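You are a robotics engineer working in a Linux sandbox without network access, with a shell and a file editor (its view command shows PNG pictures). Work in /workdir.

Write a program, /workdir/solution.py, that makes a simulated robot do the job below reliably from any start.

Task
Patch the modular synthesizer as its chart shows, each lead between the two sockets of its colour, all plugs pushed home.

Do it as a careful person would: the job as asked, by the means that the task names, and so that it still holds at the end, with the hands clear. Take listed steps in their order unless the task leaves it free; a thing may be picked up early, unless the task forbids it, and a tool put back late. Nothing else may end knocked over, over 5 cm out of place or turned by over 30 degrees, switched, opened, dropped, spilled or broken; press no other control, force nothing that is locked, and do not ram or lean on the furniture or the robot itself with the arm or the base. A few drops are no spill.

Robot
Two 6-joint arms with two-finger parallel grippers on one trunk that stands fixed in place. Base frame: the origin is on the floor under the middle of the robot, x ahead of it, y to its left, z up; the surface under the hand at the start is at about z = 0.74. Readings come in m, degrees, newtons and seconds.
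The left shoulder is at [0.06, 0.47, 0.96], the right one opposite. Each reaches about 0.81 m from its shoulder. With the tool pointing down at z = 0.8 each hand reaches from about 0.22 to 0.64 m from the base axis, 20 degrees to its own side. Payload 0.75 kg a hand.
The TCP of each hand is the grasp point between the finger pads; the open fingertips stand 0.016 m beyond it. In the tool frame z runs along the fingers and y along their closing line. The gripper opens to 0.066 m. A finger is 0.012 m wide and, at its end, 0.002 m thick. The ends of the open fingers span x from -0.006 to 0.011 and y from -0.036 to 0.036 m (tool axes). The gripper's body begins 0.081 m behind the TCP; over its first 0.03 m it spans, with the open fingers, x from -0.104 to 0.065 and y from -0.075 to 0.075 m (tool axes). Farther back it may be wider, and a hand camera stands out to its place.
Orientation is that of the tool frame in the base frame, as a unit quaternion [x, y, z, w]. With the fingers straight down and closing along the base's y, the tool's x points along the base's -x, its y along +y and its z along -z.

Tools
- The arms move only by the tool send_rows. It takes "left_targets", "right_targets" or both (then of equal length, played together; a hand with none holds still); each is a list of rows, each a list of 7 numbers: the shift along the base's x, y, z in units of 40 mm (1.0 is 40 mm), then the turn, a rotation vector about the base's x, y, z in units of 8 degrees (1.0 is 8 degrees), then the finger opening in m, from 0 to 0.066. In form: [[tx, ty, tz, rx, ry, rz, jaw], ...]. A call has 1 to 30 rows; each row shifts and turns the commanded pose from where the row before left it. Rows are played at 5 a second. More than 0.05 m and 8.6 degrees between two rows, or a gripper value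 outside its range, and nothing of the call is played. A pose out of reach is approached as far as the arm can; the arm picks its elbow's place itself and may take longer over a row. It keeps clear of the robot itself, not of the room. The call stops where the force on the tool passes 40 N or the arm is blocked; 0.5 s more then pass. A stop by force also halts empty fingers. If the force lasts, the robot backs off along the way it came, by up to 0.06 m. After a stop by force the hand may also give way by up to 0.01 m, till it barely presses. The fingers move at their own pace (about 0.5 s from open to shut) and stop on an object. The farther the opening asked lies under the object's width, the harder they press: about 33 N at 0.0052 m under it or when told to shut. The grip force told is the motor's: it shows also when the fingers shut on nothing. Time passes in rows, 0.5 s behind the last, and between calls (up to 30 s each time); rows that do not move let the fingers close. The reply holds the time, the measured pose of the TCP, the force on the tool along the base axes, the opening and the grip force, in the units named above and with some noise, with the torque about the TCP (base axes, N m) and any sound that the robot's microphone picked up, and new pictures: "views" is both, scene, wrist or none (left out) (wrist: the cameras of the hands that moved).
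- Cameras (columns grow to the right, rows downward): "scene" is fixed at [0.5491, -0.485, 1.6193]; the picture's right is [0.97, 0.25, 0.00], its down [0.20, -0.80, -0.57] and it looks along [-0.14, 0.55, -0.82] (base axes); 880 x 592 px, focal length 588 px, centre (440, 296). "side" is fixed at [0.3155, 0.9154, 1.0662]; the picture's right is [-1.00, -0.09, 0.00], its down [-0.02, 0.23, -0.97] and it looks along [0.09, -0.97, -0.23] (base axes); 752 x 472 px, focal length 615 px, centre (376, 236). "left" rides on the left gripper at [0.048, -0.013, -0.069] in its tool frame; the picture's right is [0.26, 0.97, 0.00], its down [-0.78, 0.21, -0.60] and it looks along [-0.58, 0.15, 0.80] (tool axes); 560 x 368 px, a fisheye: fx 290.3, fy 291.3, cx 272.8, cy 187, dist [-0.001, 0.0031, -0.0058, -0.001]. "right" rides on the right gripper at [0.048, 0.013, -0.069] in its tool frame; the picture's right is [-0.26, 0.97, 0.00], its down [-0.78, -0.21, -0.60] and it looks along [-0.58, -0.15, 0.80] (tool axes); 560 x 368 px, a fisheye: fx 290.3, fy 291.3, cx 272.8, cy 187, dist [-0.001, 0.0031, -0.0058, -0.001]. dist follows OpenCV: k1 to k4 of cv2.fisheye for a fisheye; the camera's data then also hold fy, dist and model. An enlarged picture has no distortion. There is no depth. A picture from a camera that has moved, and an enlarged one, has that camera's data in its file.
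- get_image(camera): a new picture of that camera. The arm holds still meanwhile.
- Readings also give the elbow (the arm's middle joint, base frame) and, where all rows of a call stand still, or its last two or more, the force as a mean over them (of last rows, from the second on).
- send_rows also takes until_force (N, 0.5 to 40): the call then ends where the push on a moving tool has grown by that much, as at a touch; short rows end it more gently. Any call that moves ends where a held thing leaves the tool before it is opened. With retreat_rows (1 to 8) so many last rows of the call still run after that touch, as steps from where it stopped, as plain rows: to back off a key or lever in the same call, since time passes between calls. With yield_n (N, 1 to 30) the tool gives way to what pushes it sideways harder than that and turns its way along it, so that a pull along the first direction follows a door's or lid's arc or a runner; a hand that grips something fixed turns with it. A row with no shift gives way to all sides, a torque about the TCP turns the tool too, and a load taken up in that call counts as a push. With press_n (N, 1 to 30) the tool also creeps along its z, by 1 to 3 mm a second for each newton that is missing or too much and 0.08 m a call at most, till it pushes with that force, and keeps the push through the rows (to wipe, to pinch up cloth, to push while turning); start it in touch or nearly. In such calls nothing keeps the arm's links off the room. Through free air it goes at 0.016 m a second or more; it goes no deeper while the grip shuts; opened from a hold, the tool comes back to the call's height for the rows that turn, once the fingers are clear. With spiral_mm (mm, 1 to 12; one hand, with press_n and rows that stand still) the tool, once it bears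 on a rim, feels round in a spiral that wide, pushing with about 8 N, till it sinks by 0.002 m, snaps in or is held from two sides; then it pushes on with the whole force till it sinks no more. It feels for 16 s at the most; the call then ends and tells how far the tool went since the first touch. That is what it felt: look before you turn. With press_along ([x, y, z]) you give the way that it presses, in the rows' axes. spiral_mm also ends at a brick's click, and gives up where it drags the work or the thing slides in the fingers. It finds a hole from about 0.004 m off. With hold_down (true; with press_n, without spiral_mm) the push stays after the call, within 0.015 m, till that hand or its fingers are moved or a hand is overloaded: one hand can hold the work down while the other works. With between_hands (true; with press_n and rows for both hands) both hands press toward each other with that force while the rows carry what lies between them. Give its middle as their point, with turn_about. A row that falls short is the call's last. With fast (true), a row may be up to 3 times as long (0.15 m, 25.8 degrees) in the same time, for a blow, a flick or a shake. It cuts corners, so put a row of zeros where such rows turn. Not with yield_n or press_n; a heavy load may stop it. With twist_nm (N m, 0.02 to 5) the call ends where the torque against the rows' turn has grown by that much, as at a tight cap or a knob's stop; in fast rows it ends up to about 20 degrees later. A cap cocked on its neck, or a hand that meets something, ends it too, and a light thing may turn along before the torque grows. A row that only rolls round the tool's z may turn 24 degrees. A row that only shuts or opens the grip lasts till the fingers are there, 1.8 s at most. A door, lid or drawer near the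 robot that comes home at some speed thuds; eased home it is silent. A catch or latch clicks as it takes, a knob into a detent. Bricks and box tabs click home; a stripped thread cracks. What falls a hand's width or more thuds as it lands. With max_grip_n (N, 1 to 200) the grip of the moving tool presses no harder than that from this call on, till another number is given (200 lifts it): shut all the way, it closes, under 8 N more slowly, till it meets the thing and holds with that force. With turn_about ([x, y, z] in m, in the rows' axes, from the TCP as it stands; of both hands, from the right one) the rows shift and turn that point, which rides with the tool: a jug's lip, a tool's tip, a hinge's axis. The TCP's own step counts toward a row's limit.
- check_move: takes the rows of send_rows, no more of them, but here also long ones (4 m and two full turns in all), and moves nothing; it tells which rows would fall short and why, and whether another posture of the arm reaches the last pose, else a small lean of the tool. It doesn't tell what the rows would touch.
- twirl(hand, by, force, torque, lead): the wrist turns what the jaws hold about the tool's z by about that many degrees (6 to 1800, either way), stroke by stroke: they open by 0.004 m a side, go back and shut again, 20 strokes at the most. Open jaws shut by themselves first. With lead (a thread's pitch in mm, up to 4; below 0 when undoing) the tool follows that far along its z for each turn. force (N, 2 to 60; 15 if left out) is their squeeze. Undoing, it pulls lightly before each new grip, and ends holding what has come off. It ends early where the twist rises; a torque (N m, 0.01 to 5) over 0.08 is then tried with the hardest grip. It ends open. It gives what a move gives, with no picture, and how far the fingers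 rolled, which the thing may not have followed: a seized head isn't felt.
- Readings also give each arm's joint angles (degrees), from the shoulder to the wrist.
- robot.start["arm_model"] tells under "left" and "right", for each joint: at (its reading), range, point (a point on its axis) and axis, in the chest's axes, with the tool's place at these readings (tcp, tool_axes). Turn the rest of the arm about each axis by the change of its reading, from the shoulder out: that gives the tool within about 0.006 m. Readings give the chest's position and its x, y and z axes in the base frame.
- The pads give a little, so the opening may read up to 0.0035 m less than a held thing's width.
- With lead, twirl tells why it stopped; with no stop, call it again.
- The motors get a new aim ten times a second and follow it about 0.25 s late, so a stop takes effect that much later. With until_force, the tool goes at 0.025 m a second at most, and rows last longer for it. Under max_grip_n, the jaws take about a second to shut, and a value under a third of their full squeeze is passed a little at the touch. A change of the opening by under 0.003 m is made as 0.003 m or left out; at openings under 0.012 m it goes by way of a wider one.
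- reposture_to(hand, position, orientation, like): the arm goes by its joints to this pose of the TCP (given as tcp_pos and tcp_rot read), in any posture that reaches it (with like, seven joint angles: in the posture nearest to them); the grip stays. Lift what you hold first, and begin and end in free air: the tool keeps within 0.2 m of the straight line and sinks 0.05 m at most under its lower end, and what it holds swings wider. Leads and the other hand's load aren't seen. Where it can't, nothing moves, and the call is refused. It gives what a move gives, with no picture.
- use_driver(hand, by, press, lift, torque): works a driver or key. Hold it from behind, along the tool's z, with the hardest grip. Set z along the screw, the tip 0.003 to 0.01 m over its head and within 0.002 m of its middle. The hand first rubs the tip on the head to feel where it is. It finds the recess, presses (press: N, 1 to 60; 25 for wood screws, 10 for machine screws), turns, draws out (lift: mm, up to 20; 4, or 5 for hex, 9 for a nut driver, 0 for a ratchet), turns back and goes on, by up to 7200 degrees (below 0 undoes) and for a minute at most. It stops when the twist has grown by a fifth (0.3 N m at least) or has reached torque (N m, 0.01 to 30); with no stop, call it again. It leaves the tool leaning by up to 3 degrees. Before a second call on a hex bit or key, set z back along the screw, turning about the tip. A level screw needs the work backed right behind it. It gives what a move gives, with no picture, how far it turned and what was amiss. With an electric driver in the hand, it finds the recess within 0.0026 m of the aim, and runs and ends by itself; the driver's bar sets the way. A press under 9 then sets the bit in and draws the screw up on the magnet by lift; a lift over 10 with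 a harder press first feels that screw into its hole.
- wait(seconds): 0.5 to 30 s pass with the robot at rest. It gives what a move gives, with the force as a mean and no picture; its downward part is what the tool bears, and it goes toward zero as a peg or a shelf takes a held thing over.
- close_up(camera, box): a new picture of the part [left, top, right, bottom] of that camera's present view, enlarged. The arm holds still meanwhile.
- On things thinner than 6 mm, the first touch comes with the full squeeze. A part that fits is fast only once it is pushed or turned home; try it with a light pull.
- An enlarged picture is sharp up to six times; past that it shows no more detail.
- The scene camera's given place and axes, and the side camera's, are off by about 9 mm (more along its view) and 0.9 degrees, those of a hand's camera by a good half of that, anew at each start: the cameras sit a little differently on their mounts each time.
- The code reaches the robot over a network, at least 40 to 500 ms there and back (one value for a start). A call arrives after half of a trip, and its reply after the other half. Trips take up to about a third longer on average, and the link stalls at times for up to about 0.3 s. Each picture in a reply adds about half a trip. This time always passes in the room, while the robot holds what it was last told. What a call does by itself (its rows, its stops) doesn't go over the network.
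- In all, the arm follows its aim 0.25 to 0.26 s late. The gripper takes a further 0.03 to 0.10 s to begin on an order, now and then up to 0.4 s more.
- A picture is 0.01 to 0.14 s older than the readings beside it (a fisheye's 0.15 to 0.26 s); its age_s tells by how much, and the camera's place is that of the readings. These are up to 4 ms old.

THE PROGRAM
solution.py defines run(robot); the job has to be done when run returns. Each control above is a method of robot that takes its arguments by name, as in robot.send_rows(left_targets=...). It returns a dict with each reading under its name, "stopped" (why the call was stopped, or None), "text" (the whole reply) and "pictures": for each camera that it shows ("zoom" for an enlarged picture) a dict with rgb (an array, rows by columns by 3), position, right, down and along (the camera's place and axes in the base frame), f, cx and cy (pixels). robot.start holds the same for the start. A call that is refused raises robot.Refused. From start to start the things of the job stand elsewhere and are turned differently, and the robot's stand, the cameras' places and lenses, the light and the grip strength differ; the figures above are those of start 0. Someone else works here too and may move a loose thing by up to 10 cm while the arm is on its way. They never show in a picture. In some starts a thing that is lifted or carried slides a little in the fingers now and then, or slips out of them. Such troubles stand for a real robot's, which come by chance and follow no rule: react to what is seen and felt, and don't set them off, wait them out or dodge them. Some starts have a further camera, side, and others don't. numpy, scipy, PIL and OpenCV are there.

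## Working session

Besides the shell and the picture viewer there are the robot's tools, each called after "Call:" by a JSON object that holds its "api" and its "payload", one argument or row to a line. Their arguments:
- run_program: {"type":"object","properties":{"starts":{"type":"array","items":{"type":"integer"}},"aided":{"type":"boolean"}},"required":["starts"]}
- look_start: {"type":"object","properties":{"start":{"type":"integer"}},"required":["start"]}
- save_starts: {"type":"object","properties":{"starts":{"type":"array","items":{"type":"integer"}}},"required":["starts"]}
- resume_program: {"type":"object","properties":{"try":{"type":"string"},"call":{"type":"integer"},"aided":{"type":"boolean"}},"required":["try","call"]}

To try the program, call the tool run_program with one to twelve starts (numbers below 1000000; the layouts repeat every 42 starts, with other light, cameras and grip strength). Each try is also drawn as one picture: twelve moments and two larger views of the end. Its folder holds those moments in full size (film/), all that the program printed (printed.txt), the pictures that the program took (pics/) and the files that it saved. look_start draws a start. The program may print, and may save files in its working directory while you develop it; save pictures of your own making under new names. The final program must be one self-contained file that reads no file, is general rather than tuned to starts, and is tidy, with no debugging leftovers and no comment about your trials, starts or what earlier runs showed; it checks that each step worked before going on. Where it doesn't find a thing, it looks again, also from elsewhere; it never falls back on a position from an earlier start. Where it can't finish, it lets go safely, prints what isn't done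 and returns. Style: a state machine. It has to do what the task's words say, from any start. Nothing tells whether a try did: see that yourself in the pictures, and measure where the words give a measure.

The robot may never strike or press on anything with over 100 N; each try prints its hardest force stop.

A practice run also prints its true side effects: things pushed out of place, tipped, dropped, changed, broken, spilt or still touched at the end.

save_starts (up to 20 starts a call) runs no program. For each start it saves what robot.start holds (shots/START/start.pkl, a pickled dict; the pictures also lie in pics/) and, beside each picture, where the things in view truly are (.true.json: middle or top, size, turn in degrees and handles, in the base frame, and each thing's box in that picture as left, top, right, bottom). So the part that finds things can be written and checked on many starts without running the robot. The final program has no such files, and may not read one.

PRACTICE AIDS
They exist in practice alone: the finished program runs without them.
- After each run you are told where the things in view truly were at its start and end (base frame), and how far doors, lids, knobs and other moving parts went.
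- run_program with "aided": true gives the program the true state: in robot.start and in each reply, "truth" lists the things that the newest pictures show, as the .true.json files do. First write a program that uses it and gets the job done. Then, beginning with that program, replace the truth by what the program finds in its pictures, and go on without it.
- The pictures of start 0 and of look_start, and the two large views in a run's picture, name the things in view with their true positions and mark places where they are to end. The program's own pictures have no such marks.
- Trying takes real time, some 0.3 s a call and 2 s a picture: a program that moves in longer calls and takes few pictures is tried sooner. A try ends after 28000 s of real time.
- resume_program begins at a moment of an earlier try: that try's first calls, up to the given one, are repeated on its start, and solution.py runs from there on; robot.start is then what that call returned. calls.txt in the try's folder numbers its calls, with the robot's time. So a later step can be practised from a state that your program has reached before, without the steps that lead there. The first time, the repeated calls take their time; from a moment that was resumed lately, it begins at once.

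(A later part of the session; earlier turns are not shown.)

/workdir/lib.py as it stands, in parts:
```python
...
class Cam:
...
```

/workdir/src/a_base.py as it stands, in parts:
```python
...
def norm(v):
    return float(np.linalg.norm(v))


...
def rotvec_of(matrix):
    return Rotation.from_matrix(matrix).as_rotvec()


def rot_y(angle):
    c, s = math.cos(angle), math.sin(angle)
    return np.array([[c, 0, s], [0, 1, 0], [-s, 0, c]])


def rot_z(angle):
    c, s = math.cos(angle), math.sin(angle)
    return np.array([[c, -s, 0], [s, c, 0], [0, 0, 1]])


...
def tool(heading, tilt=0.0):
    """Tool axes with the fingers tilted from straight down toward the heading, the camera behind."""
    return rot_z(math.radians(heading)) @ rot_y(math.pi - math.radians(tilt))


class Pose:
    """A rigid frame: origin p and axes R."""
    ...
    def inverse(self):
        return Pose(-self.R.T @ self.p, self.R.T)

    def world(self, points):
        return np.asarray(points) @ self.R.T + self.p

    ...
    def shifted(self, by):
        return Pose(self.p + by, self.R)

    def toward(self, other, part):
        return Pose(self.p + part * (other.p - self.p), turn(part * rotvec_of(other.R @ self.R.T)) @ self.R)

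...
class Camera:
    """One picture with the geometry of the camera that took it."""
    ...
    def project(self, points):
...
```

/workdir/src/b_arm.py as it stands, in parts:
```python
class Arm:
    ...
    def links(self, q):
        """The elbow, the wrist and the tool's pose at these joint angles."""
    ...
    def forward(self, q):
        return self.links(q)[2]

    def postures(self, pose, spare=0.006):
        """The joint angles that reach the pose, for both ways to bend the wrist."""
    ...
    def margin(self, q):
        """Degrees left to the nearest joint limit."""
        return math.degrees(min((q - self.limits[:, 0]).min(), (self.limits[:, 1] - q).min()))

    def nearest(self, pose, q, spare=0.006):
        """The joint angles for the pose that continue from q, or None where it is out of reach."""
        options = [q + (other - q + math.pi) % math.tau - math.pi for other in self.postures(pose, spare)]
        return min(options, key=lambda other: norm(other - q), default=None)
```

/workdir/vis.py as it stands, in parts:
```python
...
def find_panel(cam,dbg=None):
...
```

```bash
cd /workdir && cat dev.py lib.py vis.py t6.py mont.py solution.py
```

```text
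import sys,pickle,time,glob
for f in sorted(glob.glob('/workdir/src/[a-y]_*.py')): exec(compile(open(f).read(),f,'exec'),globals())
np.set_printoptions(suppress=True,precision=4,linewidth=170)
import numpy as np, cv2, pickle, math
from scipy.spatial.transform import Rotation as Rot
def unit(v):
    v=np.asarray(v,float); return v/np.linalg.norm(v)
def rotv(v): return Rot.from_rotvec(v).as_matrix()
def logR(R): return Rot.from_matrix(R).as_rotvec()
def Rz(d): return rotv([0,0,np.radians(d)])
def Ry(d): return rotv([0,np.radians(d),0])
def Rx(d): return rotv([np.radians(d),0,0])
DOWN=np.diag([-1.,1,-1])
def tool(yaw,tilt=0,roll=0):
    "yaw: heading of tool -x ; tilt>0: tool z leans toward heading (camera side goes down)"
    return Rz(yaw)@Ry(-tilt)@Rx(roll)@DOWN
class Cam:
    def __init__(s,p):
        s.p=np.array(p['position'],float)
        R=np.array([p['right'],p['down'],p['along']],float).T
        u,_,vt=np.linalg.svd(R); s.R=u@vt
        s.f=p['f']; s.fy=p.get('fy',p['f']); s.cx=p['cx']; s.cy=p['cy']
        s.k=np.array(p['dist'],float) if p.get('model')=='fisheye' else None
        s.rgb=p.get('rgb')
    def proj_c(s,X):
        X=np.asarray(X,float)
        if s.k is None: return np.stack([s.f*X[...,0]/X[...,2]+s.cx,s.fy*X[...,1]/X[...,2]+s.cy],-1)
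        r=np.hypot(X[...,0],X[...,1])+1e-12; t=np.arctan2(r,X[...,2]); t2=t*t
        d=t*(1+t2*(s.k[0]+t2*(s.k[1]+t2*(s.k[2]+t2*s.k[3]))))/r
        return np.stack([s.f*X[...,0]*d+s.cx,s.fy*X[...,1]*d+s.cy],-1)
    def proj(s,X): return s.proj_c((np.asarray(X,float)-s.p)@s.R)
    def ray_c(s,uv):
        uv=np.asarray(uv,float); x=(uv[...,0]-s.cx)/s.f; y=(uv[...,1]-s.cy)/s.fy
        if s.k is None:
            v=np.stack([x,y,np.ones_like(x)],-1); return v/np.linalg.norm(v,axis=-1,keepdims=True)
        d=np.hypot(x,y)+1e-12; t=d.copy()
        for _ in range(6):
            t2=t*t; t=d/(1+t2*(s.k[0]+t2*(s.k[1]+t2*(s.k[2]+t2*s.k[3]))))
        return np.stack([x/d*np.sin(t),y/d*np.sin(t),np.cos(t)],-1)
    def ray(s,uv): return s.ray_c(uv)@s.R.T
    def onz(s,uv,z):
        r=s.ray(uv); return s.p+r*((z-s.p[2])/r[...,2])[...,None]
class Bot:
    def __init__(s,robot):
        s.r=robot; s.last=robot.start; s.n=0
        s.cmd={h:s.pose(h) for h in('left','right')}
        s.jaw={h:min(0.066,s.last[h+'_width']) for h in('left','right')}
        s.log=[]
    def pose(s,h): return np.array(s.last[h+'_tcp_pos'],float),Rot.from_quat(s.last[h+'_tcp_rot']).as_matrix()
    def rows(s,h,p,R,jaw,n):
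        p0,R0=s.cmd[h]
        return [list((p-p0)/n/0.04)+list(np.degrees(logR(R@R0.T))/n/8)+[jaw] for _ in range(n)]
    def move(s,step=0.04,turn=8,hold=0,**kw):
        T={h:kw.pop(h) for h in('left','right') if h in kw}; n=1; G={}
        for h,t in T.items():
            p=np.array(t[0],float) if t[0] is not None else s.cmd[h][0]; R=t[1] if len(t)>1 and t[1] is not None else s.cmd[h][1]
            j=t[2] if len(t)>2 else s.jaw[h]; G[h]=(p,R,j)
            n=max(n,math.ceil(np.linalg.norm(p-s.cmd[h][0])/step),math.ceil(np.degrees(np.linalg.norm(logR(R@s.cmd[h][1].T)))/turn))
        rows={h+'_targets':s.rows(h,*G[h],n)+[[0]*6+[G[h][2]]]*hold for h in G}
        for i in range(0,n+hold,30):
            s.last=s.r.send_rows(**{k:[[float(x) for x in r] for r in v[i:i+30]] for k,v in rows.items()},**kw)
            if s.last['stopped']: print('STOP',s.last['stopped']); break
        for h in G:
            s.cmd[h]=G[h][:2] if not s.last['stopped'] else s.pose(h); s.jaw[h]=G[h][2]
        for h in G: s.show(h)
        return s.last
    def show(s,h):
        p,R=s.pose(h); L=s.last
        print(f"t={L['clock']:.1f} {h} p={p.round(4)} err={((p-s.cmd[h][0])*1e3).round(1)} rot={np.degrees(logR(R@s.cmd[h][1].T)).round(1)} F={L[h+'_contact_force']} w={L[h+'_width']} g={L[h+'_gripper_force']} q={L[h+'_joint angles']}")
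    def snap(s,cam,box=None,tag=''):
        r=s.r.get_image(camera=cam) if box is None else s.r.close_up(camera=cam,box=[int(x) for x in box])
        pic=list(r['pictures'].values())[0]
        s.log.append(dict(tag=tag,cam=cam,box=box,pic=pic,read={k:v for k,v in r.items() if k not in('pictures',)},last={k:v for k,v in s.last.items() if k not in('pictures',)}))
        return Cam(pic)
    def save(s): pickle.dump(s.log,open('log.pkl','wb'))

class Kin:
    "closed-form kinematics of the six-joint arm, from the start's arm model"
    def __init__(s,start,h):
        m=start['arm_model'][h]; keep=[0,1,3,4,5,6]
        c=np.array(start['chest position'],float)
        s.q0=np.radians(np.array(m['at'])[keep]); s.lim=np.radians(np.array(m['range'])[keep])
        s.pt=np.array(m['point'])[keep]+c; s.ax=np.array([unit(a) for a in np.array(m['axis'])[keep]])
        s.p0=np.array(m['tcp'])+c; u,_,vt=np.linalg.svd(np.array(m['tool_axes']).T); s.R0=u@vt
    def fk(s,q,full=False):
        R=np.eye(3); t=np.zeros(3); P=[];A=[]
        for i in range(6):
            P.append(R@s.pt[i]+t); A.append(R@s.ax[i])
            Ri=rotv(s.ax[i]*(q[i]-s.q0[i])); t=t+R@(s.pt[i]-Ri@s.pt[i]); R=R@Ri
        p=R@s.p0+t; R=R@s.R0
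        if not full: return p,R
        P=np.array(P);A=np.array(A)
        return p,R,np.vstack([np.cross(A,p-P).T,A.T]),P
    def ik(s,p,R,q):
        q=np.array(q,float)
        for _ in range(60):
            p1,R1,J,_=s.fk(q,True); e=np.r_[p-p1,logR(R@R1.T)*0.2]; J=J*np.array([1,1,1,.2,.2,.2])[:,None]
            if np.linalg.norm(e)<1e-5: break
            dq=np.linalg.solve(J.T@J+1e-5*np.eye(6),J.T@e); q=q+dq*min(1,0.3/np.abs(dq).max())
        return q,np.linalg.norm(e)
def joints(r,h): return np.radians(np.array(r[h+'_joint angles'])[[0,1,3,4,5,6]])
def _go(s,tol=0.0015,n=3,**kw):
    T={h:kw[h] for h in('left','right') if h in kw}
    s.move(**kw)
    for _ in range(n):
        C={}
        for h,t in T.items():
            p,R=s.pose(h)
            if np.linalg.norm(p-t[0])>tol or np.linalg.norm(logR(t[1]@R.T))>0.015: C[h]=(s.cmd[h][0]+t[0]-p,t[1]@R.T@s.cmd[h][1])
        if not C: break
        s.move(**C)
Bot.go=_go
def _grip(s,h,j,**kw):
    s.last=s.r.send_rows(**{h+'_targets':[[0]*6+[j]]*2},**kw); s.jaw[h]=j; s.show(h)
Bot.grip=_grip
def plugs(r,c): return [(t['centre'],t['tilt']) for t in r.get('truth',[]) if t['name'].startswith(c) and 'plug' in t['name']]
from lib import *
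from scipy.optimize import least_squares
from scipy import ndimage as ndi
PANEL_Z=0.810; COL=0.055; ROW=0.05284; RING=0.008
def grid(col=None,row=None):
    col=col or COL; row=row or ROW
    return np.array([[(1-r)*row,(2-c)*col,0] for c in range(5) for r in range(3)])
def sample(cam,X,img=None):
    uv=cam.proj(X).astype(np.float32); img=cam.rgb if img is None else img
    ok=((X-cam.p)@cam.R[:,2]>0.005)
    uv[~ok]=-10
    return cv2.remap(img,uv[...,0],uv[...,1],cv2.INTER_LINEAR)
def plane_pts(p,R,hx,hy,res):
    xs=np.arange(-round(hx/res),round(hx/res)+1)*res; ys=np.arange(-round(hy/res),round(hy/res)+1)*res
    return p+xs[:,None,None]*R[:,0]+ys[None,:,None]*R[:,1]
def ring_response(g,res):
    n=int(0.0115/res); r=np.hypot(*np.mgrid[-n:n+1,-n:n+1])*res; ang=np.arctan2(*np.mgrid[-n:n+1,-n:n+1])
    L=np.log(g.astype(np.float32)+12); parts=[]
    for k in range(6):
        sec=np.cos(ang-k*np.pi/3)>0.8
        a=((r>0.0045)&(r<0.0076)&sec).astype(np.float32); b=((r>0.0086)&(r<0.0114)&sec).astype(np.float32)
        parts.append(cv2.filter2D(L,-1,a/a.sum()-b/b.sum()))
    parts=np.array(parts)
    return np.clip(parts.mean(0)-parts.std(0),0,1)
def peak(m):
    i,j=np.unravel_index(m.argmax(),m.shape)
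    if not(0<i<m.shape[0]-1 and 0<j<m.shape[1]-1): return None
    d=lambda a,b,c:0.5*(a-c)/min(a-2*b+c,-1e-9)
    return np.array([i+d(*m[i-1:i+2,j]),j+d(*m[i,j-1:j+2])]),m[i,j]
def fit_pose(cam,P,uv,p,R,sp=0.03,sr=0.1):
    def res(x):
        return np.r_[(cam.proj(P@(rotv(x[3:])@R).T+p+x[:3])-uv).ravel(),x[:3]/sp,x[3:]/sr]
    s=least_squares(res,np.zeros(6),loss='soft_l1',f_scale=1.0,x_scale=[1e-3]*3+[1e-2]*3)
    return p+s.x[:3],rotv(s.x[3:])@R,np.linalg.norm(s.fun[:-6].reshape(-1,2),axis=1)
def find_panel(cam,dbg=None):
    gray=cv2.cvtColor(cam.rgb,cv2.COLOR_RGB2GRAY); res=0.001
    X=plane_pts(np.array([0.42,0,PANEL_Z]),np.eye(3),0.25,0.4,res)
    resp=ring_response(sample(cam,X,gray),res); m=np.minimum(cv2.dilate(resp,np.ones((9,9))),0.45)[::3,::3]
    G=grid(); best=(0,)
    for yaw in range(-44,45,2):
        for sc in(0.92,0.96,1,1.04,1.08):
            o=np.round(G@Rz(yaw).T*sc/(3*res)).astype(int); mp=np.pad(m,60); h,w=m.shape
            S=sum(mp[60+a:60+a+h,60+b:60+b+w] for a,b,_ in o)
            if S.max()>best[0]: best=(S.max(),yaw,sc,np.unravel_index(S.argmax(),S.shape))
    _,yaw,sc,(i,j)=best; p=cam.p+(X[3*i,3*j]-cam.p)/sc; R=Rz(yaw)
    for reach in(0.012,0.005,0.003):
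        P=[];uv=[]
        for g in G:
            Y=plane_pts(p+R@g,R,reach+0.012,reach+0.012,0.0005); n=24
            pk=peak(ring_response(sample(cam,Y,gray),0.0005)[n:-n,n:-n])
            if pk and pk[1]>0.12:
                P.append(g); uv.append(cam.proj(p+R@(g+np.r_[pk[0]*0.0005-reach,0])))
        if len(P)<6: return None
        p,R,e=fit_pose(cam,np.array(P),np.array(uv),p,R)
    return p,R,np.array(P),np.array(uv),e
from dev import *
from mont import *
from scipy.optimize import minimize
def segs(w,k):
    out=[]
    for s in(1,-1):
        y=s*w/2; d=0.025
        A=vec(0.006,y,0.016); B=vec(-0.006+k[3],y,0.016); C=vec(-0.006+k[3]-k[0]*d,y,0.016-d)
        D=vec(0.006,y+s*k[4],0.016); E=vec(0.006+k[1]*d,y+s*(k[4]+k[2]*d),0.016-d)
        out+=[(A,B,vec(0,-s,0),6),(B,C,vec(0,-s,0),8),(D,E,vec(1,0,1)*.7,10),(A,D,vec(1,0,1)*.7,2)]
    P=[];N=[]
    for a,b,n,m in out:
        for t in (np.arange(m)+.5)/m: P.append(a+t*(b-a)); N.append(n)
    return np.array(P),np.array(N)
def score(cam,L,tcp,P,N,sh,e):
    X=P[None]-sh[:,None]
    return np.clip(cam.sample(L,tcp.world(X+N*e))-cam.sample(L,tcp.world(X-N*e)),-1,1.0).mean(1)
def cube(r,n): g=np.linspace(-r,r,n); return np.stack(np.meshgrid(g,g,g),-1).reshape(-1,3)
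def calib(cam,tcp,w,k):
    L=np.log(cv2.GaussianBlur(cam.rgb.max(2).astype(np.float32),(0,0),1)+15); P,N=segs(w,k); sh=np.zeros(3)
    for r,n,e in((0.016,23,0.0012),(0.002,9,0.0005),(0.0008,9,0.0003)):
        S=sh+cube(r,n); sc=score(cam,L,tcp,P,N,S,e); sh=S[sc.argmax()]
    return sh,sc.max(),L
D=[]
for r in('006_start1','006_start2'):
    for e in pickle.load(open(f'runs/{r}/log.pkl','rb'))[:4]:
        h=e['cam']; R=e['last']; D.append((Camera(e['pic']),Pose(R[h+'_tcp_pos'],Rotation.from_quat(R[h+'_tcp_rot']).as_matrix()),R[h+'_width']))
k=vec(0.33,0.33,0.4,0,0.002)
for it in range(4):
    C=[calib(c,t,w,k) for c,t,w in D]
    f=lambda x:-sum(score(c,q[2],t,*segs(w,x[:5]*[1,1,1,.01,.01]),q[0][None]+x[5:8]*0.01,0.0004)[0] for (c,t,w),q in zip(D,C))
    x0=np.r_[k/[1,1,1,.01,.01],0,0,0]
    k=minimize(f,x0,method='Nelder-Mead',options=dict(initial_simplex=np.vstack([x0,x0+0.06*np.eye(8)]))).x[:5]*[1,1,1,.01,.01]
print(k); print(np.array([np.r_[q[0]*1e3,q[1]] for q in C]).round(2))
ims=[]
for (c,t,w),q in zip(D,C):
    im=bright(c.rgb[:,:,::-1]).copy()
    for u in c.project(t.world(segs(w,k)[0]-q[0])): cv2.circle(im,tuple(np.round(u).astype(int)),2,(0,255,255),-1)
    ims.append(im)
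cv2.imwrite('v/m.png',mont(ims[2:4]+ims[6:],4,400))
S=[]
for s in range(30):
    st=pickle.load(open(f'shots/{s}/start.pkl','rb'))
    for h in HANDS:
        sh,sc,_=calib(Camera(st['pictures'][h]),Pose(st[h+'_tcp_pos'],Rotation.from_quat(st[h+'_tcp_rot']).as_matrix()),st[h+'_width'],k); S.append(np.r_[sh*1e3,sc])
S=np.array(S); g=S[:,3]>0.35; print(g.sum(),S[g].mean(0),S[g].std(0),np.abs(S[g]).max(0)); print(S[2:6].round(2))
import sys,cv2,numpy as np,glob
def mont(ims,cols,w=560,h=None,labels=None):
    out=[]
    h=h or max(int(round(i.shape[0]*w/i.shape[1])) for i in ims)
    for k,im in enumerate(ims):
        s=min(w/im.shape[1],h/im.shape[0]); r=cv2.resize(im,None,fx=s,fy=s,interpolation=cv2.INTER_AREA if s<1 else cv2.INTER_CUBIC)[:h,:w]
        c=np.zeros((h,w,3),np.uint8); c[:r.shape[0],:r.shape[1]]=r
        if labels: cv2.putText(c,str(labels[k]),(5,16),0,0.5,(0,255,255),1)
        out.append(c)
    while len(out)%cols: out.append(np.zeros_like(out[0]))
    return np.vstack([np.hstack(out[i:i+cols]) for i in range(0,len(out),cols)])
def bright(im,g=0.7): return (255*(im/255.)**g).astype(np.uint8)
if __name__=='__main__':
    d=sys.argv[1]; cols=int(sys.argv[2]); w=int(sys.argv[3])
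    if not d.startswith('runs'): d=sorted(glob.glob(f'runs/{d}*'))[-1]
    fs=[f for n in sys.argv[4:] for f in sorted(glob.glob(f'{d}/pics/{n}*.png'))] if len(sys.argv)>4 else [f for f in sorted(glob.glob(f'{d}/pics/*.png')) if '/000_' not in f]
    cv2.imwrite('v/m.png',mont([bright(cv2.imread(f)) for f in fs],cols,w,labels=[f.split('/')[-1] for f in fs]))
import sys, os, time
sys.path.insert(0,'/workdir')
import lib
from dev import *
def run(robot):
    b=lib.Bot(robot); arms={h:Arm(robot.start,h) for h in HANDS}; J=[]
    def mv(**kw):
        b.move(**kw)
        for h in HANDS:
            if h in kw:
                q=np.radians(b.last[h+'_joint angles'])[Arm.REAL_JOINTS]
                J.append((h,arms[h].nearest(Pose(*b.cmd[h]),q),arms[h].nearest(Pose(*b.pose(h)),q),q,b.last[h+'_contact_force'],b.last[h+'_ft_torque']))
    b.show=lambda h:None
    try:
        mv(left=(vec(.36,.28,.97),tool(0,0),0.066),right=(vec(.36,-.28,.97),tool(0,0),0.066))
        for h in HANDS: b.snap(h,[150,60,410,300],'fingers66')
        mv(left=(None,None,0.03),right=(None,None,0.03),hold=3)
        for h in HANDS: b.snap(h,[150,60,410,300],'fingers30')
        mv(left=(None,None,0.066),right=(vec(.30,-.04,1.0),tool(0,10),0.066))
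        b.snap('right',[60,0,500,330],'survey')
        mv(right=(vec(.42,-.06,1.02),tool(0,45),0.066))
        b.snap('right',[100,0,460,330],'chart')
        mv(right=(vec(.36,-.08,1.0),tool(90,60),0.066),left=(vec(.36,.06,1.0),tool(0,0),0.014))
        b.snap('right',[150,60,410,300],'finger side'); b.snap('right',[0,0,560,368],'finger side')
        mv(right=(vec(.33,-.28,1.0),tool(40,20),0.066))
        mv(left=(vec(.42,.06,.90),tool(-40,25)))
        rng=np.random.default_rng(0); p0=b.cmd['left'][0].copy()
        for i in range(24):
            mv(left=(p0+rng.uniform(-1,1,3)*(0.015 if i<12 else 0.005),turn(rng.uniform(-1,1,3)*0.04)@tool(-40,25)),hold=i%2*2)
    finally: b.save(); pickle.dump(J,open('J.pkl','wb'))
```

View /workdir/start0/pics/000_scene.png

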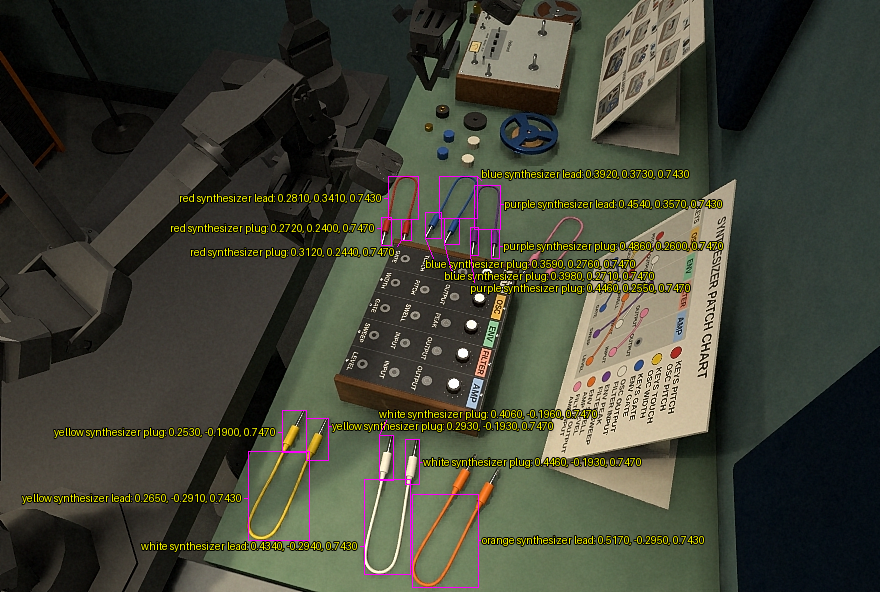

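```bash
cd /workdir && cat > t7.py <<'E'
from dev import *
for r in('006_start1','006_start2'):
    J=pickle.load(open(f'runs/{r}/J.pkl','rb'))
    J=[j for j in J if j[0]=='left'][-25:]
    print(r)
    for a,b in zip(J[:-1],J[1:]):
        print(np.degrees(b[2]-a[2]).round(2),np.degrees(b[1]-b[2]).round(2),b[4])
E
python3 t7.py | head -26; python3 mont.py 004 3 500; ls runs/004_start0/pics runs/005_start0/pics | grep png | tr '\n' ' '
```

```text
006_start1
[-0.25  1.05  0.14  2.11 -2.58  0.61] [ 0.22  0.69 -1.12 -1.28 -0.46  1.6 ] [-7.2, 6.3, 1.1]
[-0.87 -0.02 -1.19  0.25  5.13 -5.72] [ 0.41 -1.09 -0.84 -1.79  0.01  1.64] [0.3, -0.8, -6.2]
[ 0.26  0.52 -3.84  1.07 -0.1   2.58] [ 0.58  0.64 -1.33 -1.4  -0.14  1.72] [-7.7, 7.7, 0.5]
[ 1.1  -0.57  7.31 -1.65 -6.6   2.84] [ 0.43 -0.99 -0.27 -1.93 -0.33  1.91] [9.7, -10.6, -3.5]
[ 0.1  -0.04 -6.49 -2.73  9.43  0.71] [ 0.46 -0.43 -1.45 -1.34  0.55  1.13] [-1.5, 1.8, -4.9]
[-0.2   0.08  2.6   0.68 -5.61 -1.64] [ 0.1   0.85 -0.67 -1.32 -0.16  0.94] [1.7, -1.2, 4.4]
[-1.17 -3.25  3.19  2.31  0.1  -2.41] [ 0.15 -1.   -0.03 -1.27 -0.26  1.14] [7.2, -9.0, -3.3]
[ 2.25  2.79 -2.79 -5.49  0.52  5.97] [ 0.25  0.59 -1.27 -1.68  0.27  1.69] [-7.9, 9.2, 0.0]
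[-1.74 -3.39  4.53  7.36 -0.95 -7.53] [ 0.16 -1.04 -0.01 -0.82 -0.52  0.95] [8.9, -10.0, -1.1]
[ 2.38  2.92 -4.13 -5.98  0.28  5.23] [ 0.21  0.53 -1.08 -1.55  0.28  1.21] [-7.7, 8.5, 0.1]
[-0.22  0.83  0.24 -0.62 -1.77  2.86] [ 0.3   0.46 -0.25 -1.82 -0.04  2.07] [0.0, -1.4, 4.8]
[-2.1  -3.07  5.85  3.21 -1.92 -1.75] [ 0.43 -1.12  0.08 -1.22 -0.63  1.41] [8.5, -10.8, -3.3]
[ 0.2   0.33 -3.32 -0.8   2.6   0.36] [ 0.57  0.81 -1.52 -1.69  0.63  1.92] [-6.6, 9.1, -0.4]
[ 0.02  1.22 -2.57 -0.21  1.56 -0.71] [ 0.49  0.61 -1.16 -1.44  0.16  1.36] [-7.8, 8.6, -0.7]
[ 1.21 -0.04  0.74 -3.84 -0.13  2.54] [ 0.59 -0.07 -0.5  -1.9   0.3   1.85] [3.2, -4.7, -0.7]
[-1.52  1.07 -1.72  4.42  2.77 -2.83] [ 0.34  0.67 -1.27 -1.19  0.12  1.37] [-7.5, 9.0, -1.0]
[ 0.41 -0.71  1.64 -0.12 -1.7  -2.45] [ 0.73 -1.08 -0.05 -2.02 -0.37  1.71] [9.7, -9.5, -2.9]
[ 0.1  -0.02  0.21 -1.21 -1.72  3.63] [ 0.34 -0.12 -0.23 -1.91 -0.41  1.99] [4.6, -6.8, 2.2]
[-0.67 -0.48  1.89  5.43 -1.85 -7.26] [ 0.14 -1.14 -0.14 -0.78 -0.52  0.82] [8.7, -11.4, -2.7]
[-0.93 -0.1  -1.76  1.99  1.57 -1.82] [ 0.5   0.07 -1.03 -2.07 -0.04  1.9 ] [-5.9, 6.3, -1.4]
[ 2.03 -0.03 -0.01 -6.6   0.04  6.23] [ 0.45 -0.24 -0.4  -2.04 -0.11  1.63] [3.7, -5.0, -1.3]
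[-0.91  0.67 -0.33  2.04 -0.26 -0.34] [ 0.5   0.66 -1.07 -1.82 -0.45  1.66] [-5.4, 5.8, 1.8]
[ 0.01 -0.02 -0.22  0.42  0.89 -0.34] [ 0.18  0.52 -1.28 -1.48  0.35  1.54] [-6.7, 6.1, -1.0]
[-0.22  0.48 -1.95  1.    2.15 -2.94] [ 0.2   0.54 -0.92 -1.51 -0.17  1.3 ] [-8.1, 9.4, -0.2]
006_start2
000_left.png 000_right.png 000_scene.png 000_side.png 005_left.png 008_zoom.png 010_zoom.png 012_zoom.png 015_zoom.png 017_zoom.png 019_zoom.png 022_zoom.png 025_zoom.png 026_left.png 031_zoom.png 032_scene.png 000_left.png 000_right.png 000_scene.png 000_side.png 008_zoom.png 012_zoom.png 014_zoom.png 017_zoom.png 019_zoom.png 023_zoom.png 025_zoom.png 027_zoom.png 029_zoom.png 033_zoom.png 035_zoom.png 037_zoom.png 039_zoom.png 041_zoom.png 044_right.png 045_zoom.png 049_zoom.png 050_zoom.png 052_zoom.png 
```

View /workdir/v/m.png

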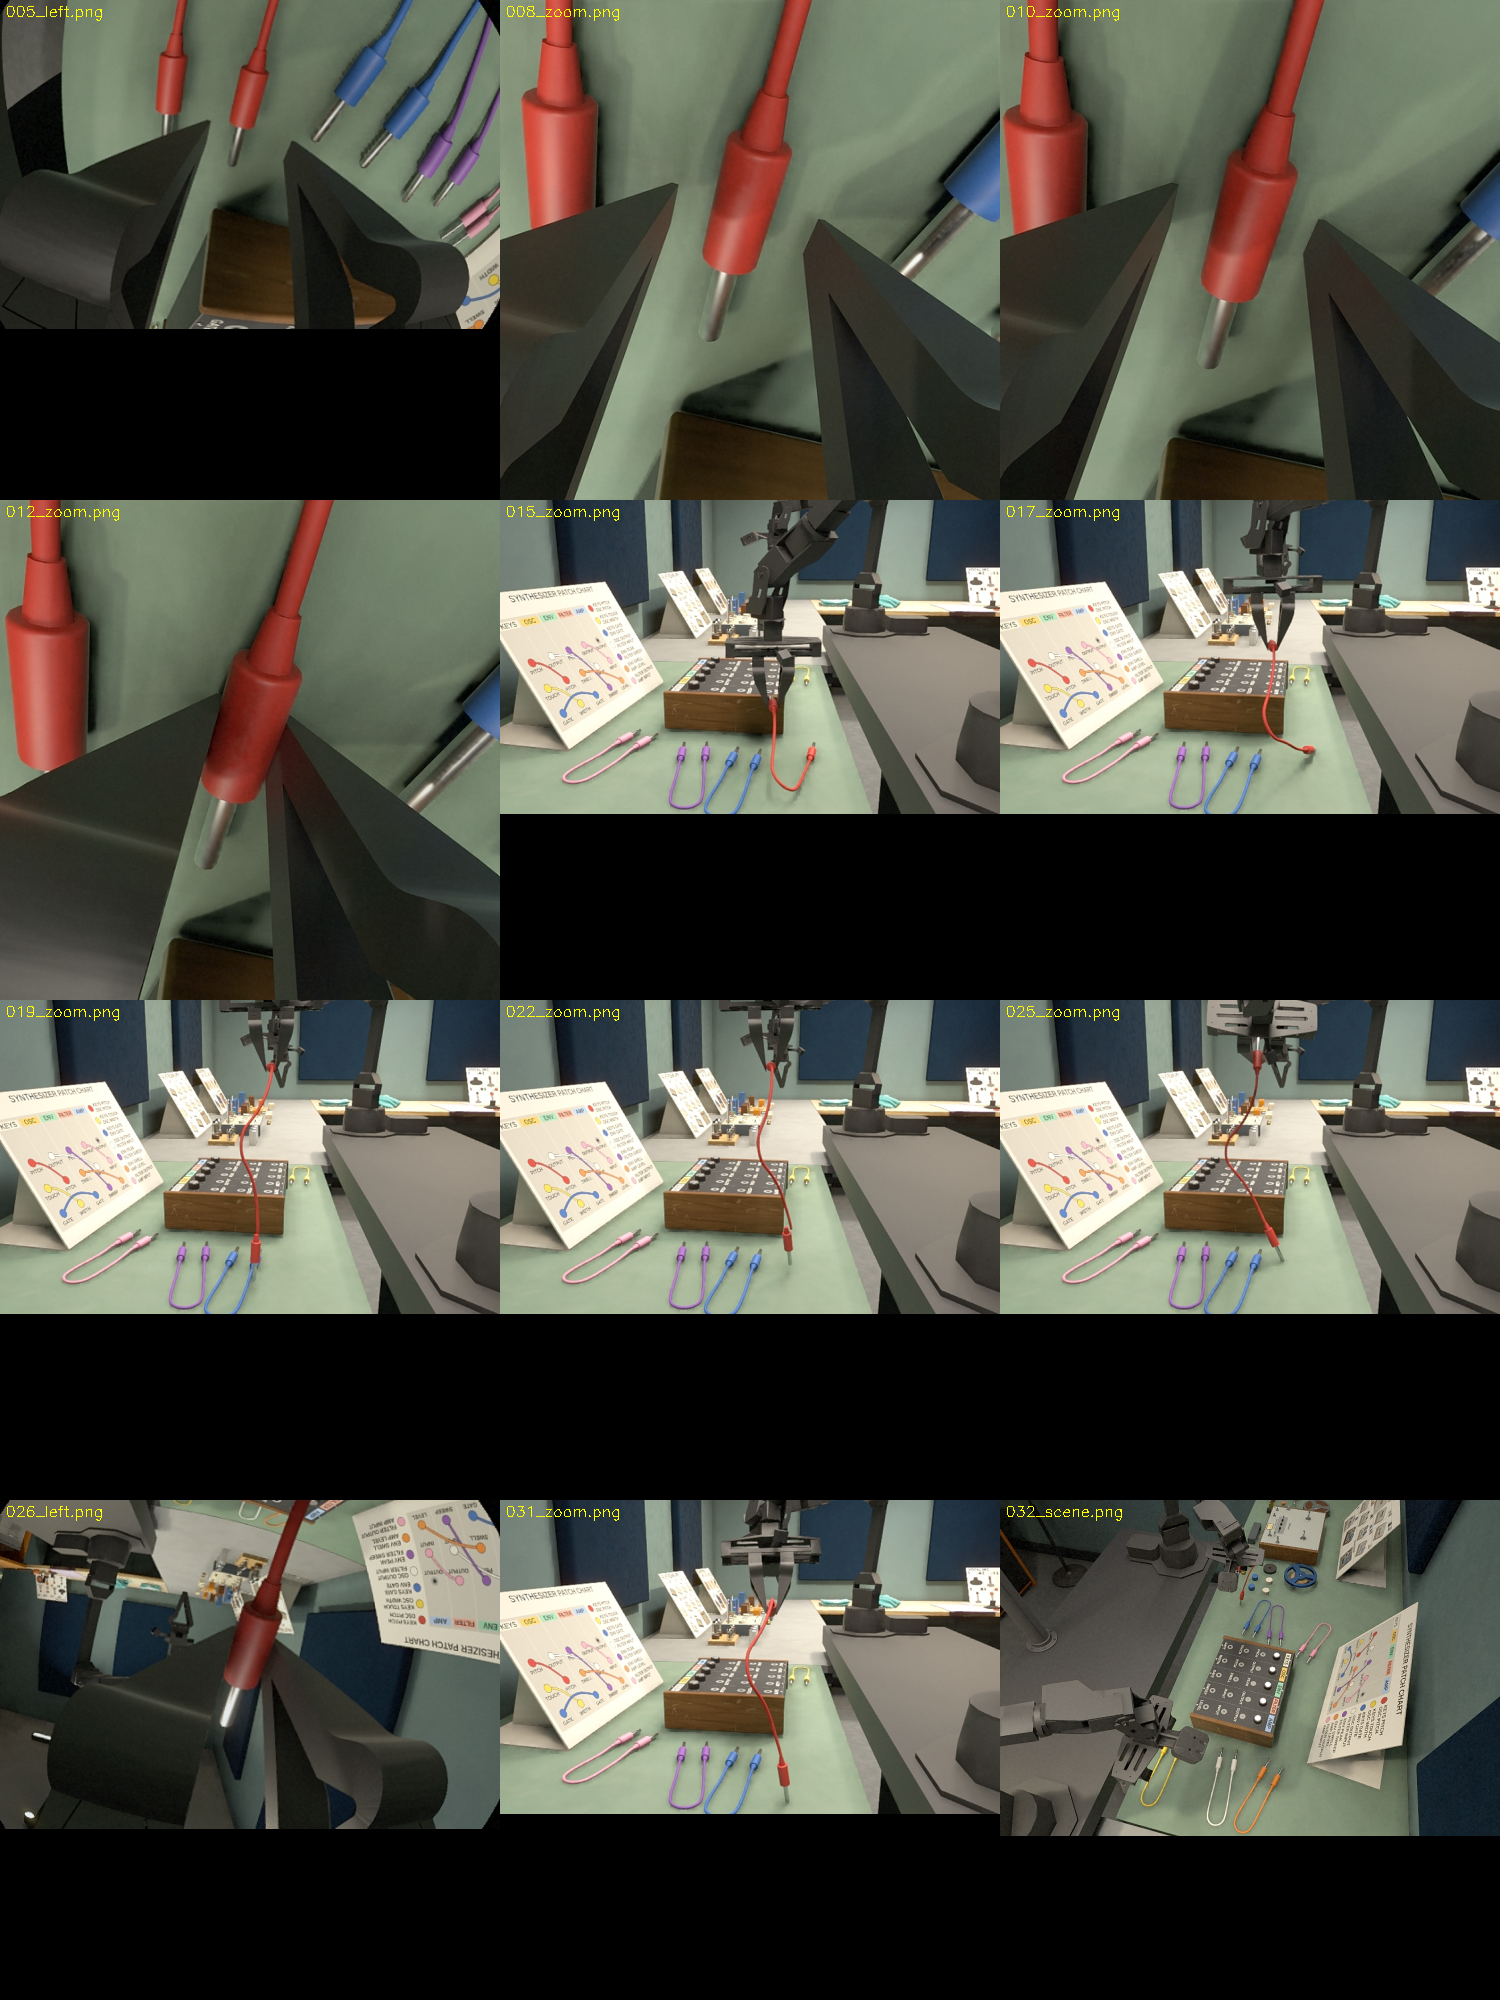

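```bash
cd /workdir && cat > t8.py <<'E'
from dev import *
import vis, lib
st=pickle.load(open('shots/0/start.pkl','rb'))
for h in HANDS: print(np.degrees(Arm(st,h).limits).T)
for r in ('003_start0','006_start1','006_start2'):
  for e in pickle.load(open(f'runs/{r}/log.pkl','rb')):
    if e['cam'] not in HANDS or e['pic'].get('model')=='fisheye' and 0: continue
    c=lib.Cam(e['pic']); f=vis.find_panel(c)
    if not f or len(f[2])<13: continue
    p,R=f[:2]; Rt=Rotation.from_quat(e['last'][e['cam']+'_tcp_rot']).as_matrix()
    print(r,e['cam'],e['tag'],len(f[2]),p.round(4),np.degrees(rotvec_of(R)).round(1),'tool',np.degrees(Rt.T@rotvec_of(R)).round(1),e['last'][e['cam']+'_joint angles'])
E
python3 t8.py
```

```text
[[-175. -104.    2. -175. -105. -175.]
 [ 175.   70.  178.  175.  126.  175.]]
[[-175. -104.    2. -175. -105. -175.]
 [ 175.   70.  178.  175.  126.  175.]]
006_start1 right survey 15 [ 0.3561 -0.0958  0.8085] [-0.6  3.6  1.5] tool [ 0.3  3.6 -1.6] [64.6, 23.4, 0.0, 69.4, -8.8, 82.7, 65.1]
006_start2 right survey 14 [ 0.4738 -0.0466  0.8116] [-1.   0.2  2.3] tool [ 0.5  0.2 -2.5] [64.5, 23.3, 0.0, 69.5, -8.9, 82.9, 64.7]
```

```bash
cd /workdir && cat > src/c_motion.py <<'E'
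OPEN = 0.066


class Setback(Exception):
    """A step did not work; the state machine looks again and recovers."""


class Hand:
    """One arm with its readings, the slack in its joints and the plug that it holds."""

    DEAD_BAND = np.radians([0.22, 0.8, 0.58, 0.4, 0.42, 0.4])

    def __init__(self, start, name):
        self.name, self.arm = name, Arm(start, name)
        self.slack = np.zeros(6)
        self.jaw = OPEN
        self.lens_shift = np.zeros(3)
        self.read(start)

    def read(self, reply):
        self.pose = Pose(reply[self.name + "_tcp_pos"], Rotation.from_quat(reply[self.name + "_tcp_rot"]).as_matrix())
        self.width = reply[self.name + "_width"]
        self.force = np.array(reply[self.name + "_contact_force"])
        rough = np.radians(reply[self.name + "_joint angles"])[Arm.REAL_JOINTS]
        fine = self.arm.nearest(self.pose, rough, spare=0)
        self.q = fine if fine is not None and np.abs(fine - rough).max() < 0.005 else rough

    def rows(self, path):
        """Rows that lead along the joint path; they cross each joint's dead band where it reverses."""
        rows, slacks, before, slack = [], [], self.q, self.slack
        aim = self.arm.forward(before + slack * self.DEAD_BAND)
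        for q in path:
            slack = np.clip(slack + (q - before) / math.radians(0.08), -1, 1)
            new_aim = self.arm.forward(q + slack * self.DEAD_BAND)
            rows.append(np.r_[(new_aim.p - aim.p) / 0.04, np.degrees(rotvec_of(new_aim.R @ aim.R.T)) / 8, self.jaw])
            slacks.append(slack)
            before, aim = q, new_aim
        return np.array(rows), slacks[-1]

    def note_slack(self, before, goal, slack):
        """Work out where in its dead band each joint has come to rest."""
        left_over = np.clip(slack + (goal - self.q) / self.DEAD_BAND, -1, 1)
        self.slack = np.where(np.abs(self.q - before) > math.radians(0.2), slack, left_over)


def eased(count):
    """Parts of a way for so many rows, with a gentle start and end."""
    t = np.arange(1, count + 1) / count
    return t if count < 4 else t - 0.8 * np.sin(math.tau * t) / math.tau


def straight(arm, q, goal, count=None):
    """The joint path on which the tool goes straight to the goal, or None where there is none."""
    start, path = arm.forward(q), [q]
    distance, angle = start.gap(goal)
    count = count or 1 + int(max(distance / 0.02, angle / 5))
    for i in range(1, count + 1):
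        q = arm.nearest(start.toward(goal, i / count), q, spare=0.002)
        if q is None or arm.margin(q) < 1.5 or np.abs(q - path[-1]).max() > 0.6:
            return None
        path.append(q)
    return np.array(path)


class Rig:
    """Both arms and their cameras."""

    def __init__(self, robot):
        self.robot = robot
        self.hands = {name: Hand(robot.start, name) for name in HANDS}
        self.reply = robot.start

    def take(self, reply):
        self.reply = reply
        for hand in self.hands.values():
            hand.read(reply)

    def wait(self, seconds):
        self.take(self.robot.wait(seconds=seconds))

    def play(self, paths, **options):
        """Send joint paths of equal length as one call; return why it stopped, or None."""
        plans = {hand: (hand.q, *hand.rows(path)) for hand, path in paths.items()}
        longest = np.max([np.maximum(np.linalg.norm(rows[:, :3], axis=1) / 1.24,
                                     np.linalg.norm(rows[:, 3:6], axis=1) / 1.07)
                          for _, rows, _ in plans.values()], axis=0)
        pieces = np.ceil(longest + 1e-9).astype(int)
        targets = {}
        for hand, (_, rows, _) in plans.items():
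            rows[:, :6] /= pieces[:, None]
            targets[hand.name + "_targets"] = np.repeat(rows, pieces, axis=0).tolist()
        for first in range(0, pieces.sum(), 30):
            self.take(self.robot.send_rows(**{key: rows[first:first + 30] for key, rows in targets.items()}, **options))
            if self.reply["stopped"]:
                break
        for hand, (before, _, slack) in plans.items():
            hand.note_slack(before, paths[hand][-1], slack)
            if self.reply["stopped"]:
                hand.slack = np.zeros(6)
        return self.reply["stopped"]

    def follow(self, routes, speed=1.0, **options):
        """Go along joint routes together, at an eased pace; return why it stopped, or None."""
        marks = {}
        for hand, route in routes.items():
            poses = [hand.arm.forward(q) for q in route]
            gaps = np.array([a.gap(b) for a, b in zip(poses, poses[1:])]) / (0.024, 4.4)
            swings = np.degrees(np.abs(np.diff(route, axis=0)).max(1)) / 7
            marks[hand] = np.r_[0, np.cumsum(np.maximum(gaps.max(1), swings) + 1e-6)] / speed
        total = math.ceil(max(mark[-1] for mark in marks.values()))
        legs = math.ceil(total / 28)
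        for leg in range(legs):
            parts = (leg + eased(math.ceil(total / legs))) / legs
            paths = {hand: np.array([np.interp(parts * marks[hand][-1], marks[hand], joint) for joint in route.T]).T
                     for hand, route in routes.items()}
            stopped = self.play(paths, **options)
            if stopped:
                return stopped
        return None

    def go(self, hand, goal, speed=1.0, within=None, **options):
        """Move one tool straight to a pose; with `within`, correct till it is that near."""
        for _ in range(4 if within else 1):
            route = straight(hand.arm, hand.q, goal)
            if route is None:
                raise Setback(f"the {hand.name} hand cannot reach its aim")
            stopped = self.follow({hand: route}, speed, **options)
            distance, angle = hand.pose.gap(goal)
            if stopped or not within or (distance < within and angle < 1.2):
                return stopped
        return None

    def grip(self, hand, opening, rows=1):
        hand.jaw = opening
        self.take(self.robot.send_rows(**{hand.name + "_targets": [[0] * 6 + [opening]] * rows}))

    def look(self, hand, at=None, half=130):
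        """An enlarged picture of the hand's camera around a point (the TCP if none is given)."""
        lens = self.lens(hand)
        u, v = lens.project(hand.pose.p if at is None else at)
        height, width = lens.rgb.shape[:2]
        u, v = np.clip(u, 30, width - 30), np.clip(v, 30, height - 30)
        box = [max(u - half, 0), max(v - half, 0), min(u + half, width), min(v + half, height)]
        reply = self.robot.close_up(camera=hand.name, box=[int(edge) for edge in box])
        return Camera(reply["pictures"]["zoom"], hand.pose.R @ hand.lens_shift)

    def lens(self, hand):
        """The hand's fisheye camera where it is now."""
        start = self.robot.start
        lens = Camera(start["pictures"][hand.name])
        mount = Hand(start, hand.name).pose.inverse() @ lens.pose
        lens.pose = hand.pose @ mount.shifted(hand.lens_shift)
        return lens
E
cat > src/d_room.py <<'E'
def hand_spheres(name, opening):
    """The gripper as spheres (x, y, z, radius) in the tool frame."""
    spheres = []
    for side, edge, back in itertools.product((1, -1), (1, -1), (0.002, 0.011, 0.024, 0.04, 0.06, 0.08)):
        radius = 0.001 + 0.21 * back
        spheres.append((0.002 + edge * 0.005, side * (opening / 2 + radius), 0.016 - back, radius))
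    spheres += [(x, y, -0.096, 0.017) for x in (-0.012, 0.012) for y in np.linspace(-0.06, 0.06, 7)]
    spheres += [(0, 0, z, 0.036) for z in (-0.13, -0.165, -0.2)]
    spheres += [(-0.088, -0.007, -0.115, 0.025), (-0.088, 0.007, -0.115, 0.025), (-0.05, 0, -0.125, 0.022)]
    spheres += [(0.047, y - 0.013 * SIDE[name], z, 0.018) for y in (-0.005, 0.005) for z in (-0.07, -0.085)]
    return np.array(spheres)


def body(hand, q, opening):
    """Gripper and forearm at these joint angles, as spheres in the base frame."""
    elbow, wrist, pose = hand.arm.links(q)
    spheres = hand_spheres(hand.name, opening)
    spheres[:, :3] = pose.world(spheres[:, :3])
    forearm = np.c_[np.linspace(elbow, wrist, 7)[:-1], np.full(6, 0.04)]
    return np.vstack([spheres, forearm])


def gap_between(a, b):
    return float((np.linalg.norm(a[:, None, :3] - b[None, :, :3], axis=2) - a[:, None, 3] - b[None, :, 3]).min())
E
cat > t9.py <<'E'
from dev import *
import functools
hand_spheres0=hand_spheres
st=pickle.load(open('shots/0/start.pkl','rb'))
H,I=Hand(st,'left'),Hand(st,'right')
def grip_frame(lean_from_z,back):
    th=math.radians(lean_from_z); return Pose(vec(math.sin(th),0,math.cos(th))*back,rot_y(th))  # plug in tool: z = axis
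GI=grip_frame(27,0.022)
for name,GH in(('cam->tip',grip_frame(67,-0.016)),('dummy->tip',grip_frame(-70,-0.016))):
  out=[]
  for spot in (vec(.32,.15,1.12),vec(.32,0,1.12),vec(.32,-.12,1.12)):
    for beta in (0,15,30,45,60,75,90,105):
      for gam in range(0,360,30):
        A=tool(gam,beta); opts={}
        for h,G in((H,GH),(I,GI)):
          opts[h]=[]
          for roll in range(0,360,15):
            P=Pose(spot,A@rot_z(math.radians(roll))); T=P@G.inverse()
            for q in h.arm.postures(T,0.02):
              if h.arm.margin(q)>12 and abs(q[4])>0.3 and abs(q[3])<2.0: opts[h].append((roll,q,P,T,body(h,q,0.03 if h is I else 0.005)))
        for ri,qi,Pi,Ti,bi in opts[I]:
          droop=Pi.R[2,0]  # >0: cord falls to the dummy side
          if droop<0.2: continue
          for rh,qh,Ph,Th,bh in opts[H]:
            g=gap_between(bi[24:],bh[24:])
            if g<0.02: continue
            cost=np.abs(qi[3:]-[0,1.3,0]).sum()+np.abs(qh[3:]-[0,1.0,0]).sum()-15*min(g,0.06)-2*min(droop,0.5)
            out.append((cost,spot[1],beta,gam,(rh-ri)%360,round(droop,2),round(g,3),round(gap_between(bi,bh),3),np.degrees(qh).round(),np.degrees(qi).round()))
  out.sort(key=lambda x:x[0]); print(name,len(out))
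  for y in(.15,0,-.12):
    for o in [o for o in out if o[1]==y][:3]: print(round(o[0],2),*o[1:])
E
time python3 t9.py
```

```text
cam->tip 2131
3.17 0.15 60 30 240 0.22 0.021 0.002 [ 45. -14. 104.  12.  51. -89.] [ 71.  28.  53. -11.  43. -75.]
3.26 0.15 60 30 225 0.22 0.023 0.003 [ 47. -19. 116.   8.  31. -79.] [ 71.  28.  53. -11.  43. -75.]
3.26 0.15 75 30 240 0.48 0.021 0.002 [ 53. -20. 117. -20.  28. -62.] [ 73.  25.  63. -28.  33. -79.]
1.72 0.0 60 150 120 0.22 0.021 0.002 [48. 24. 55. 39. 87. -0.] [41. 24. 60. 55. 82. 10.]
2.04 0.0 45 150 120 0.35 0.021 0.002 [ 45.  19.  70.  51.  76. -28.] [48. 25. 48. 33. 88. 32.]
2.07 0.0 60 150 120 0.43 0.021 0.002 [ 44.  26.  59.  53.  88. -13.] [43. 26. 53. 48. 87. 29.]
1.07 -0.12 30 180 120 0.25 0.021 0.002 [64. 25. 63. 16. 39. 13.] [ 40.  14.  60.  28. 100.  -7.]
1.21 -0.12 45 180 120 0.35 0.021 0.002 [61. 28. 55. 27. 49. 16.] [ 36.  22.  52.  39. 110.  -2.]
1.4 -0.12 30 150 120 0.25 0.021 0.002 [ 55.  36.  43.  44.  66. -25.] [43.  3. 75. 21. 83. 20.]
dummy->tip 2690
1.83 0.15 90 0 90 0.5 0.023 -0.008 [ 47. -10.  97.   4.  58.  52.] [ 84.  42.  43. -73.  62. -40.]
2.05 0.15 90 0 75 0.26 0.03 -0.002 [ 47. -10.  97.   4.  58.  52.] [ 84.  39.  53. -83.  57. -15.]
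2.07 0.15 90 0 75 0.5 0.03 -0.002 [ 42. -15. 107.  23.  44.  40.] [ 84.  42.  43. -73.  62. -40.]
1.57 0.0 90 330 75 0.5 0.03 -0.002 [49. 15. 72. 36. 60. 19.] [ 85.  31.  63. -77.  90. -23.]
1.57 0.0 90 330 60 0.5 0.039 -0.001 [46. 13. 82. 59. 54.  4.] [ 85.  31.  63. -77.  90. -23.]
1.6 0.0 75 330 45 0.48 0.048 0.001 [43. 15. 85. 74. 59.  9.] [ 83.  29.  57. -63.  89. -26.]
1.44 -0.12 90 330 60 0.5 0.039 -0.001 [55. 35. 48. 47. 54. 24.] [ 83.   7.  99. -78.  86. -11.]
1.49 -0.12 75 330 45 0.48 0.048 0.001 [52. 35. 53. 65. 54. 26.] [ 80.   4.  93. -64.  81. -16.]
1.57 -0.12 90 330 45 0.5 0.048 0.001 [53. 32. 61. 73. 47.  4.] [ 83.   7.  99. -78.  86. -11.]
real	0m3.743s
user	0m3.396s
sys	0m0.215s
```

```bash
cd /workdir && cat > solution.py <<'E'
import sys
sys.path.insert(0,'/workdir')
from dev import *
def grip_frame(lean_from_z,back):
    th=math.radians(lean_from_z); return Pose(vec(math.sin(th),0,math.cos(th))*back,rot_y(th))
def run(robot):
    rig=Rig(robot); H,I=rig.hands['left'],rig.hands['right']
    GI=grip_frame(27,0.022)
    def rep(h,goal):
        print(h.name,((h.pose.p-goal.p)*1e3).round(1),round(h.pose.gap(goal)[1],1),h.force,rig.reply['stopped'],round(rig.reply['clock'],1))
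    rig.grip(H,0.005); rig.grip(I,0.03)
    for GH,spot,beta,gam,qh,qi in((grip_frame(67,-0.016),vec(.32,-.12,1.12),30,180,[64,25,63,16,39,13],[40,14,60,28,100,-7]),
                                  (grip_frame(-80,-0.016),vec(.32,0,1.12),90,330,[49,15,72,36,60,19],[85,31,63,-77,90,-23])):
        A=tool(gam,beta)
        def best(h,G,q):
            R=h.arm.forward(np.radians(q)).R
            return min((Pose(spot,A@rot_z(math.radians(r)))@G.inverse() for r in range(0,360,15)),key=lambda T:norm(T.R-R))
        TH,TI=best(H,GH,qh),best(I,GI,qi)
        back=lambda T,d:T.shifted(-d*T.R[:,2])
        rig.go(I,I.pose.shifted(vec(0,-.2,0)) if beta==30 else back(I.pose,0.1))
        rig.go(H,TH,within=0.001); rep(H,TH)
        for d in(0.1,0.05,0.03,0.015,0.0):
            rig.go(I,back(TI,d),within=0.001 if d==0 else None); rep(I,back(TI,d))
        print(rig.reply['text'][:200]); rep(H,TH)
        robot.get_image(camera='right'); robot.get_image(camera='left'); robot.get_image(camera='scene')
E
echo
```

```text
(no output)
```

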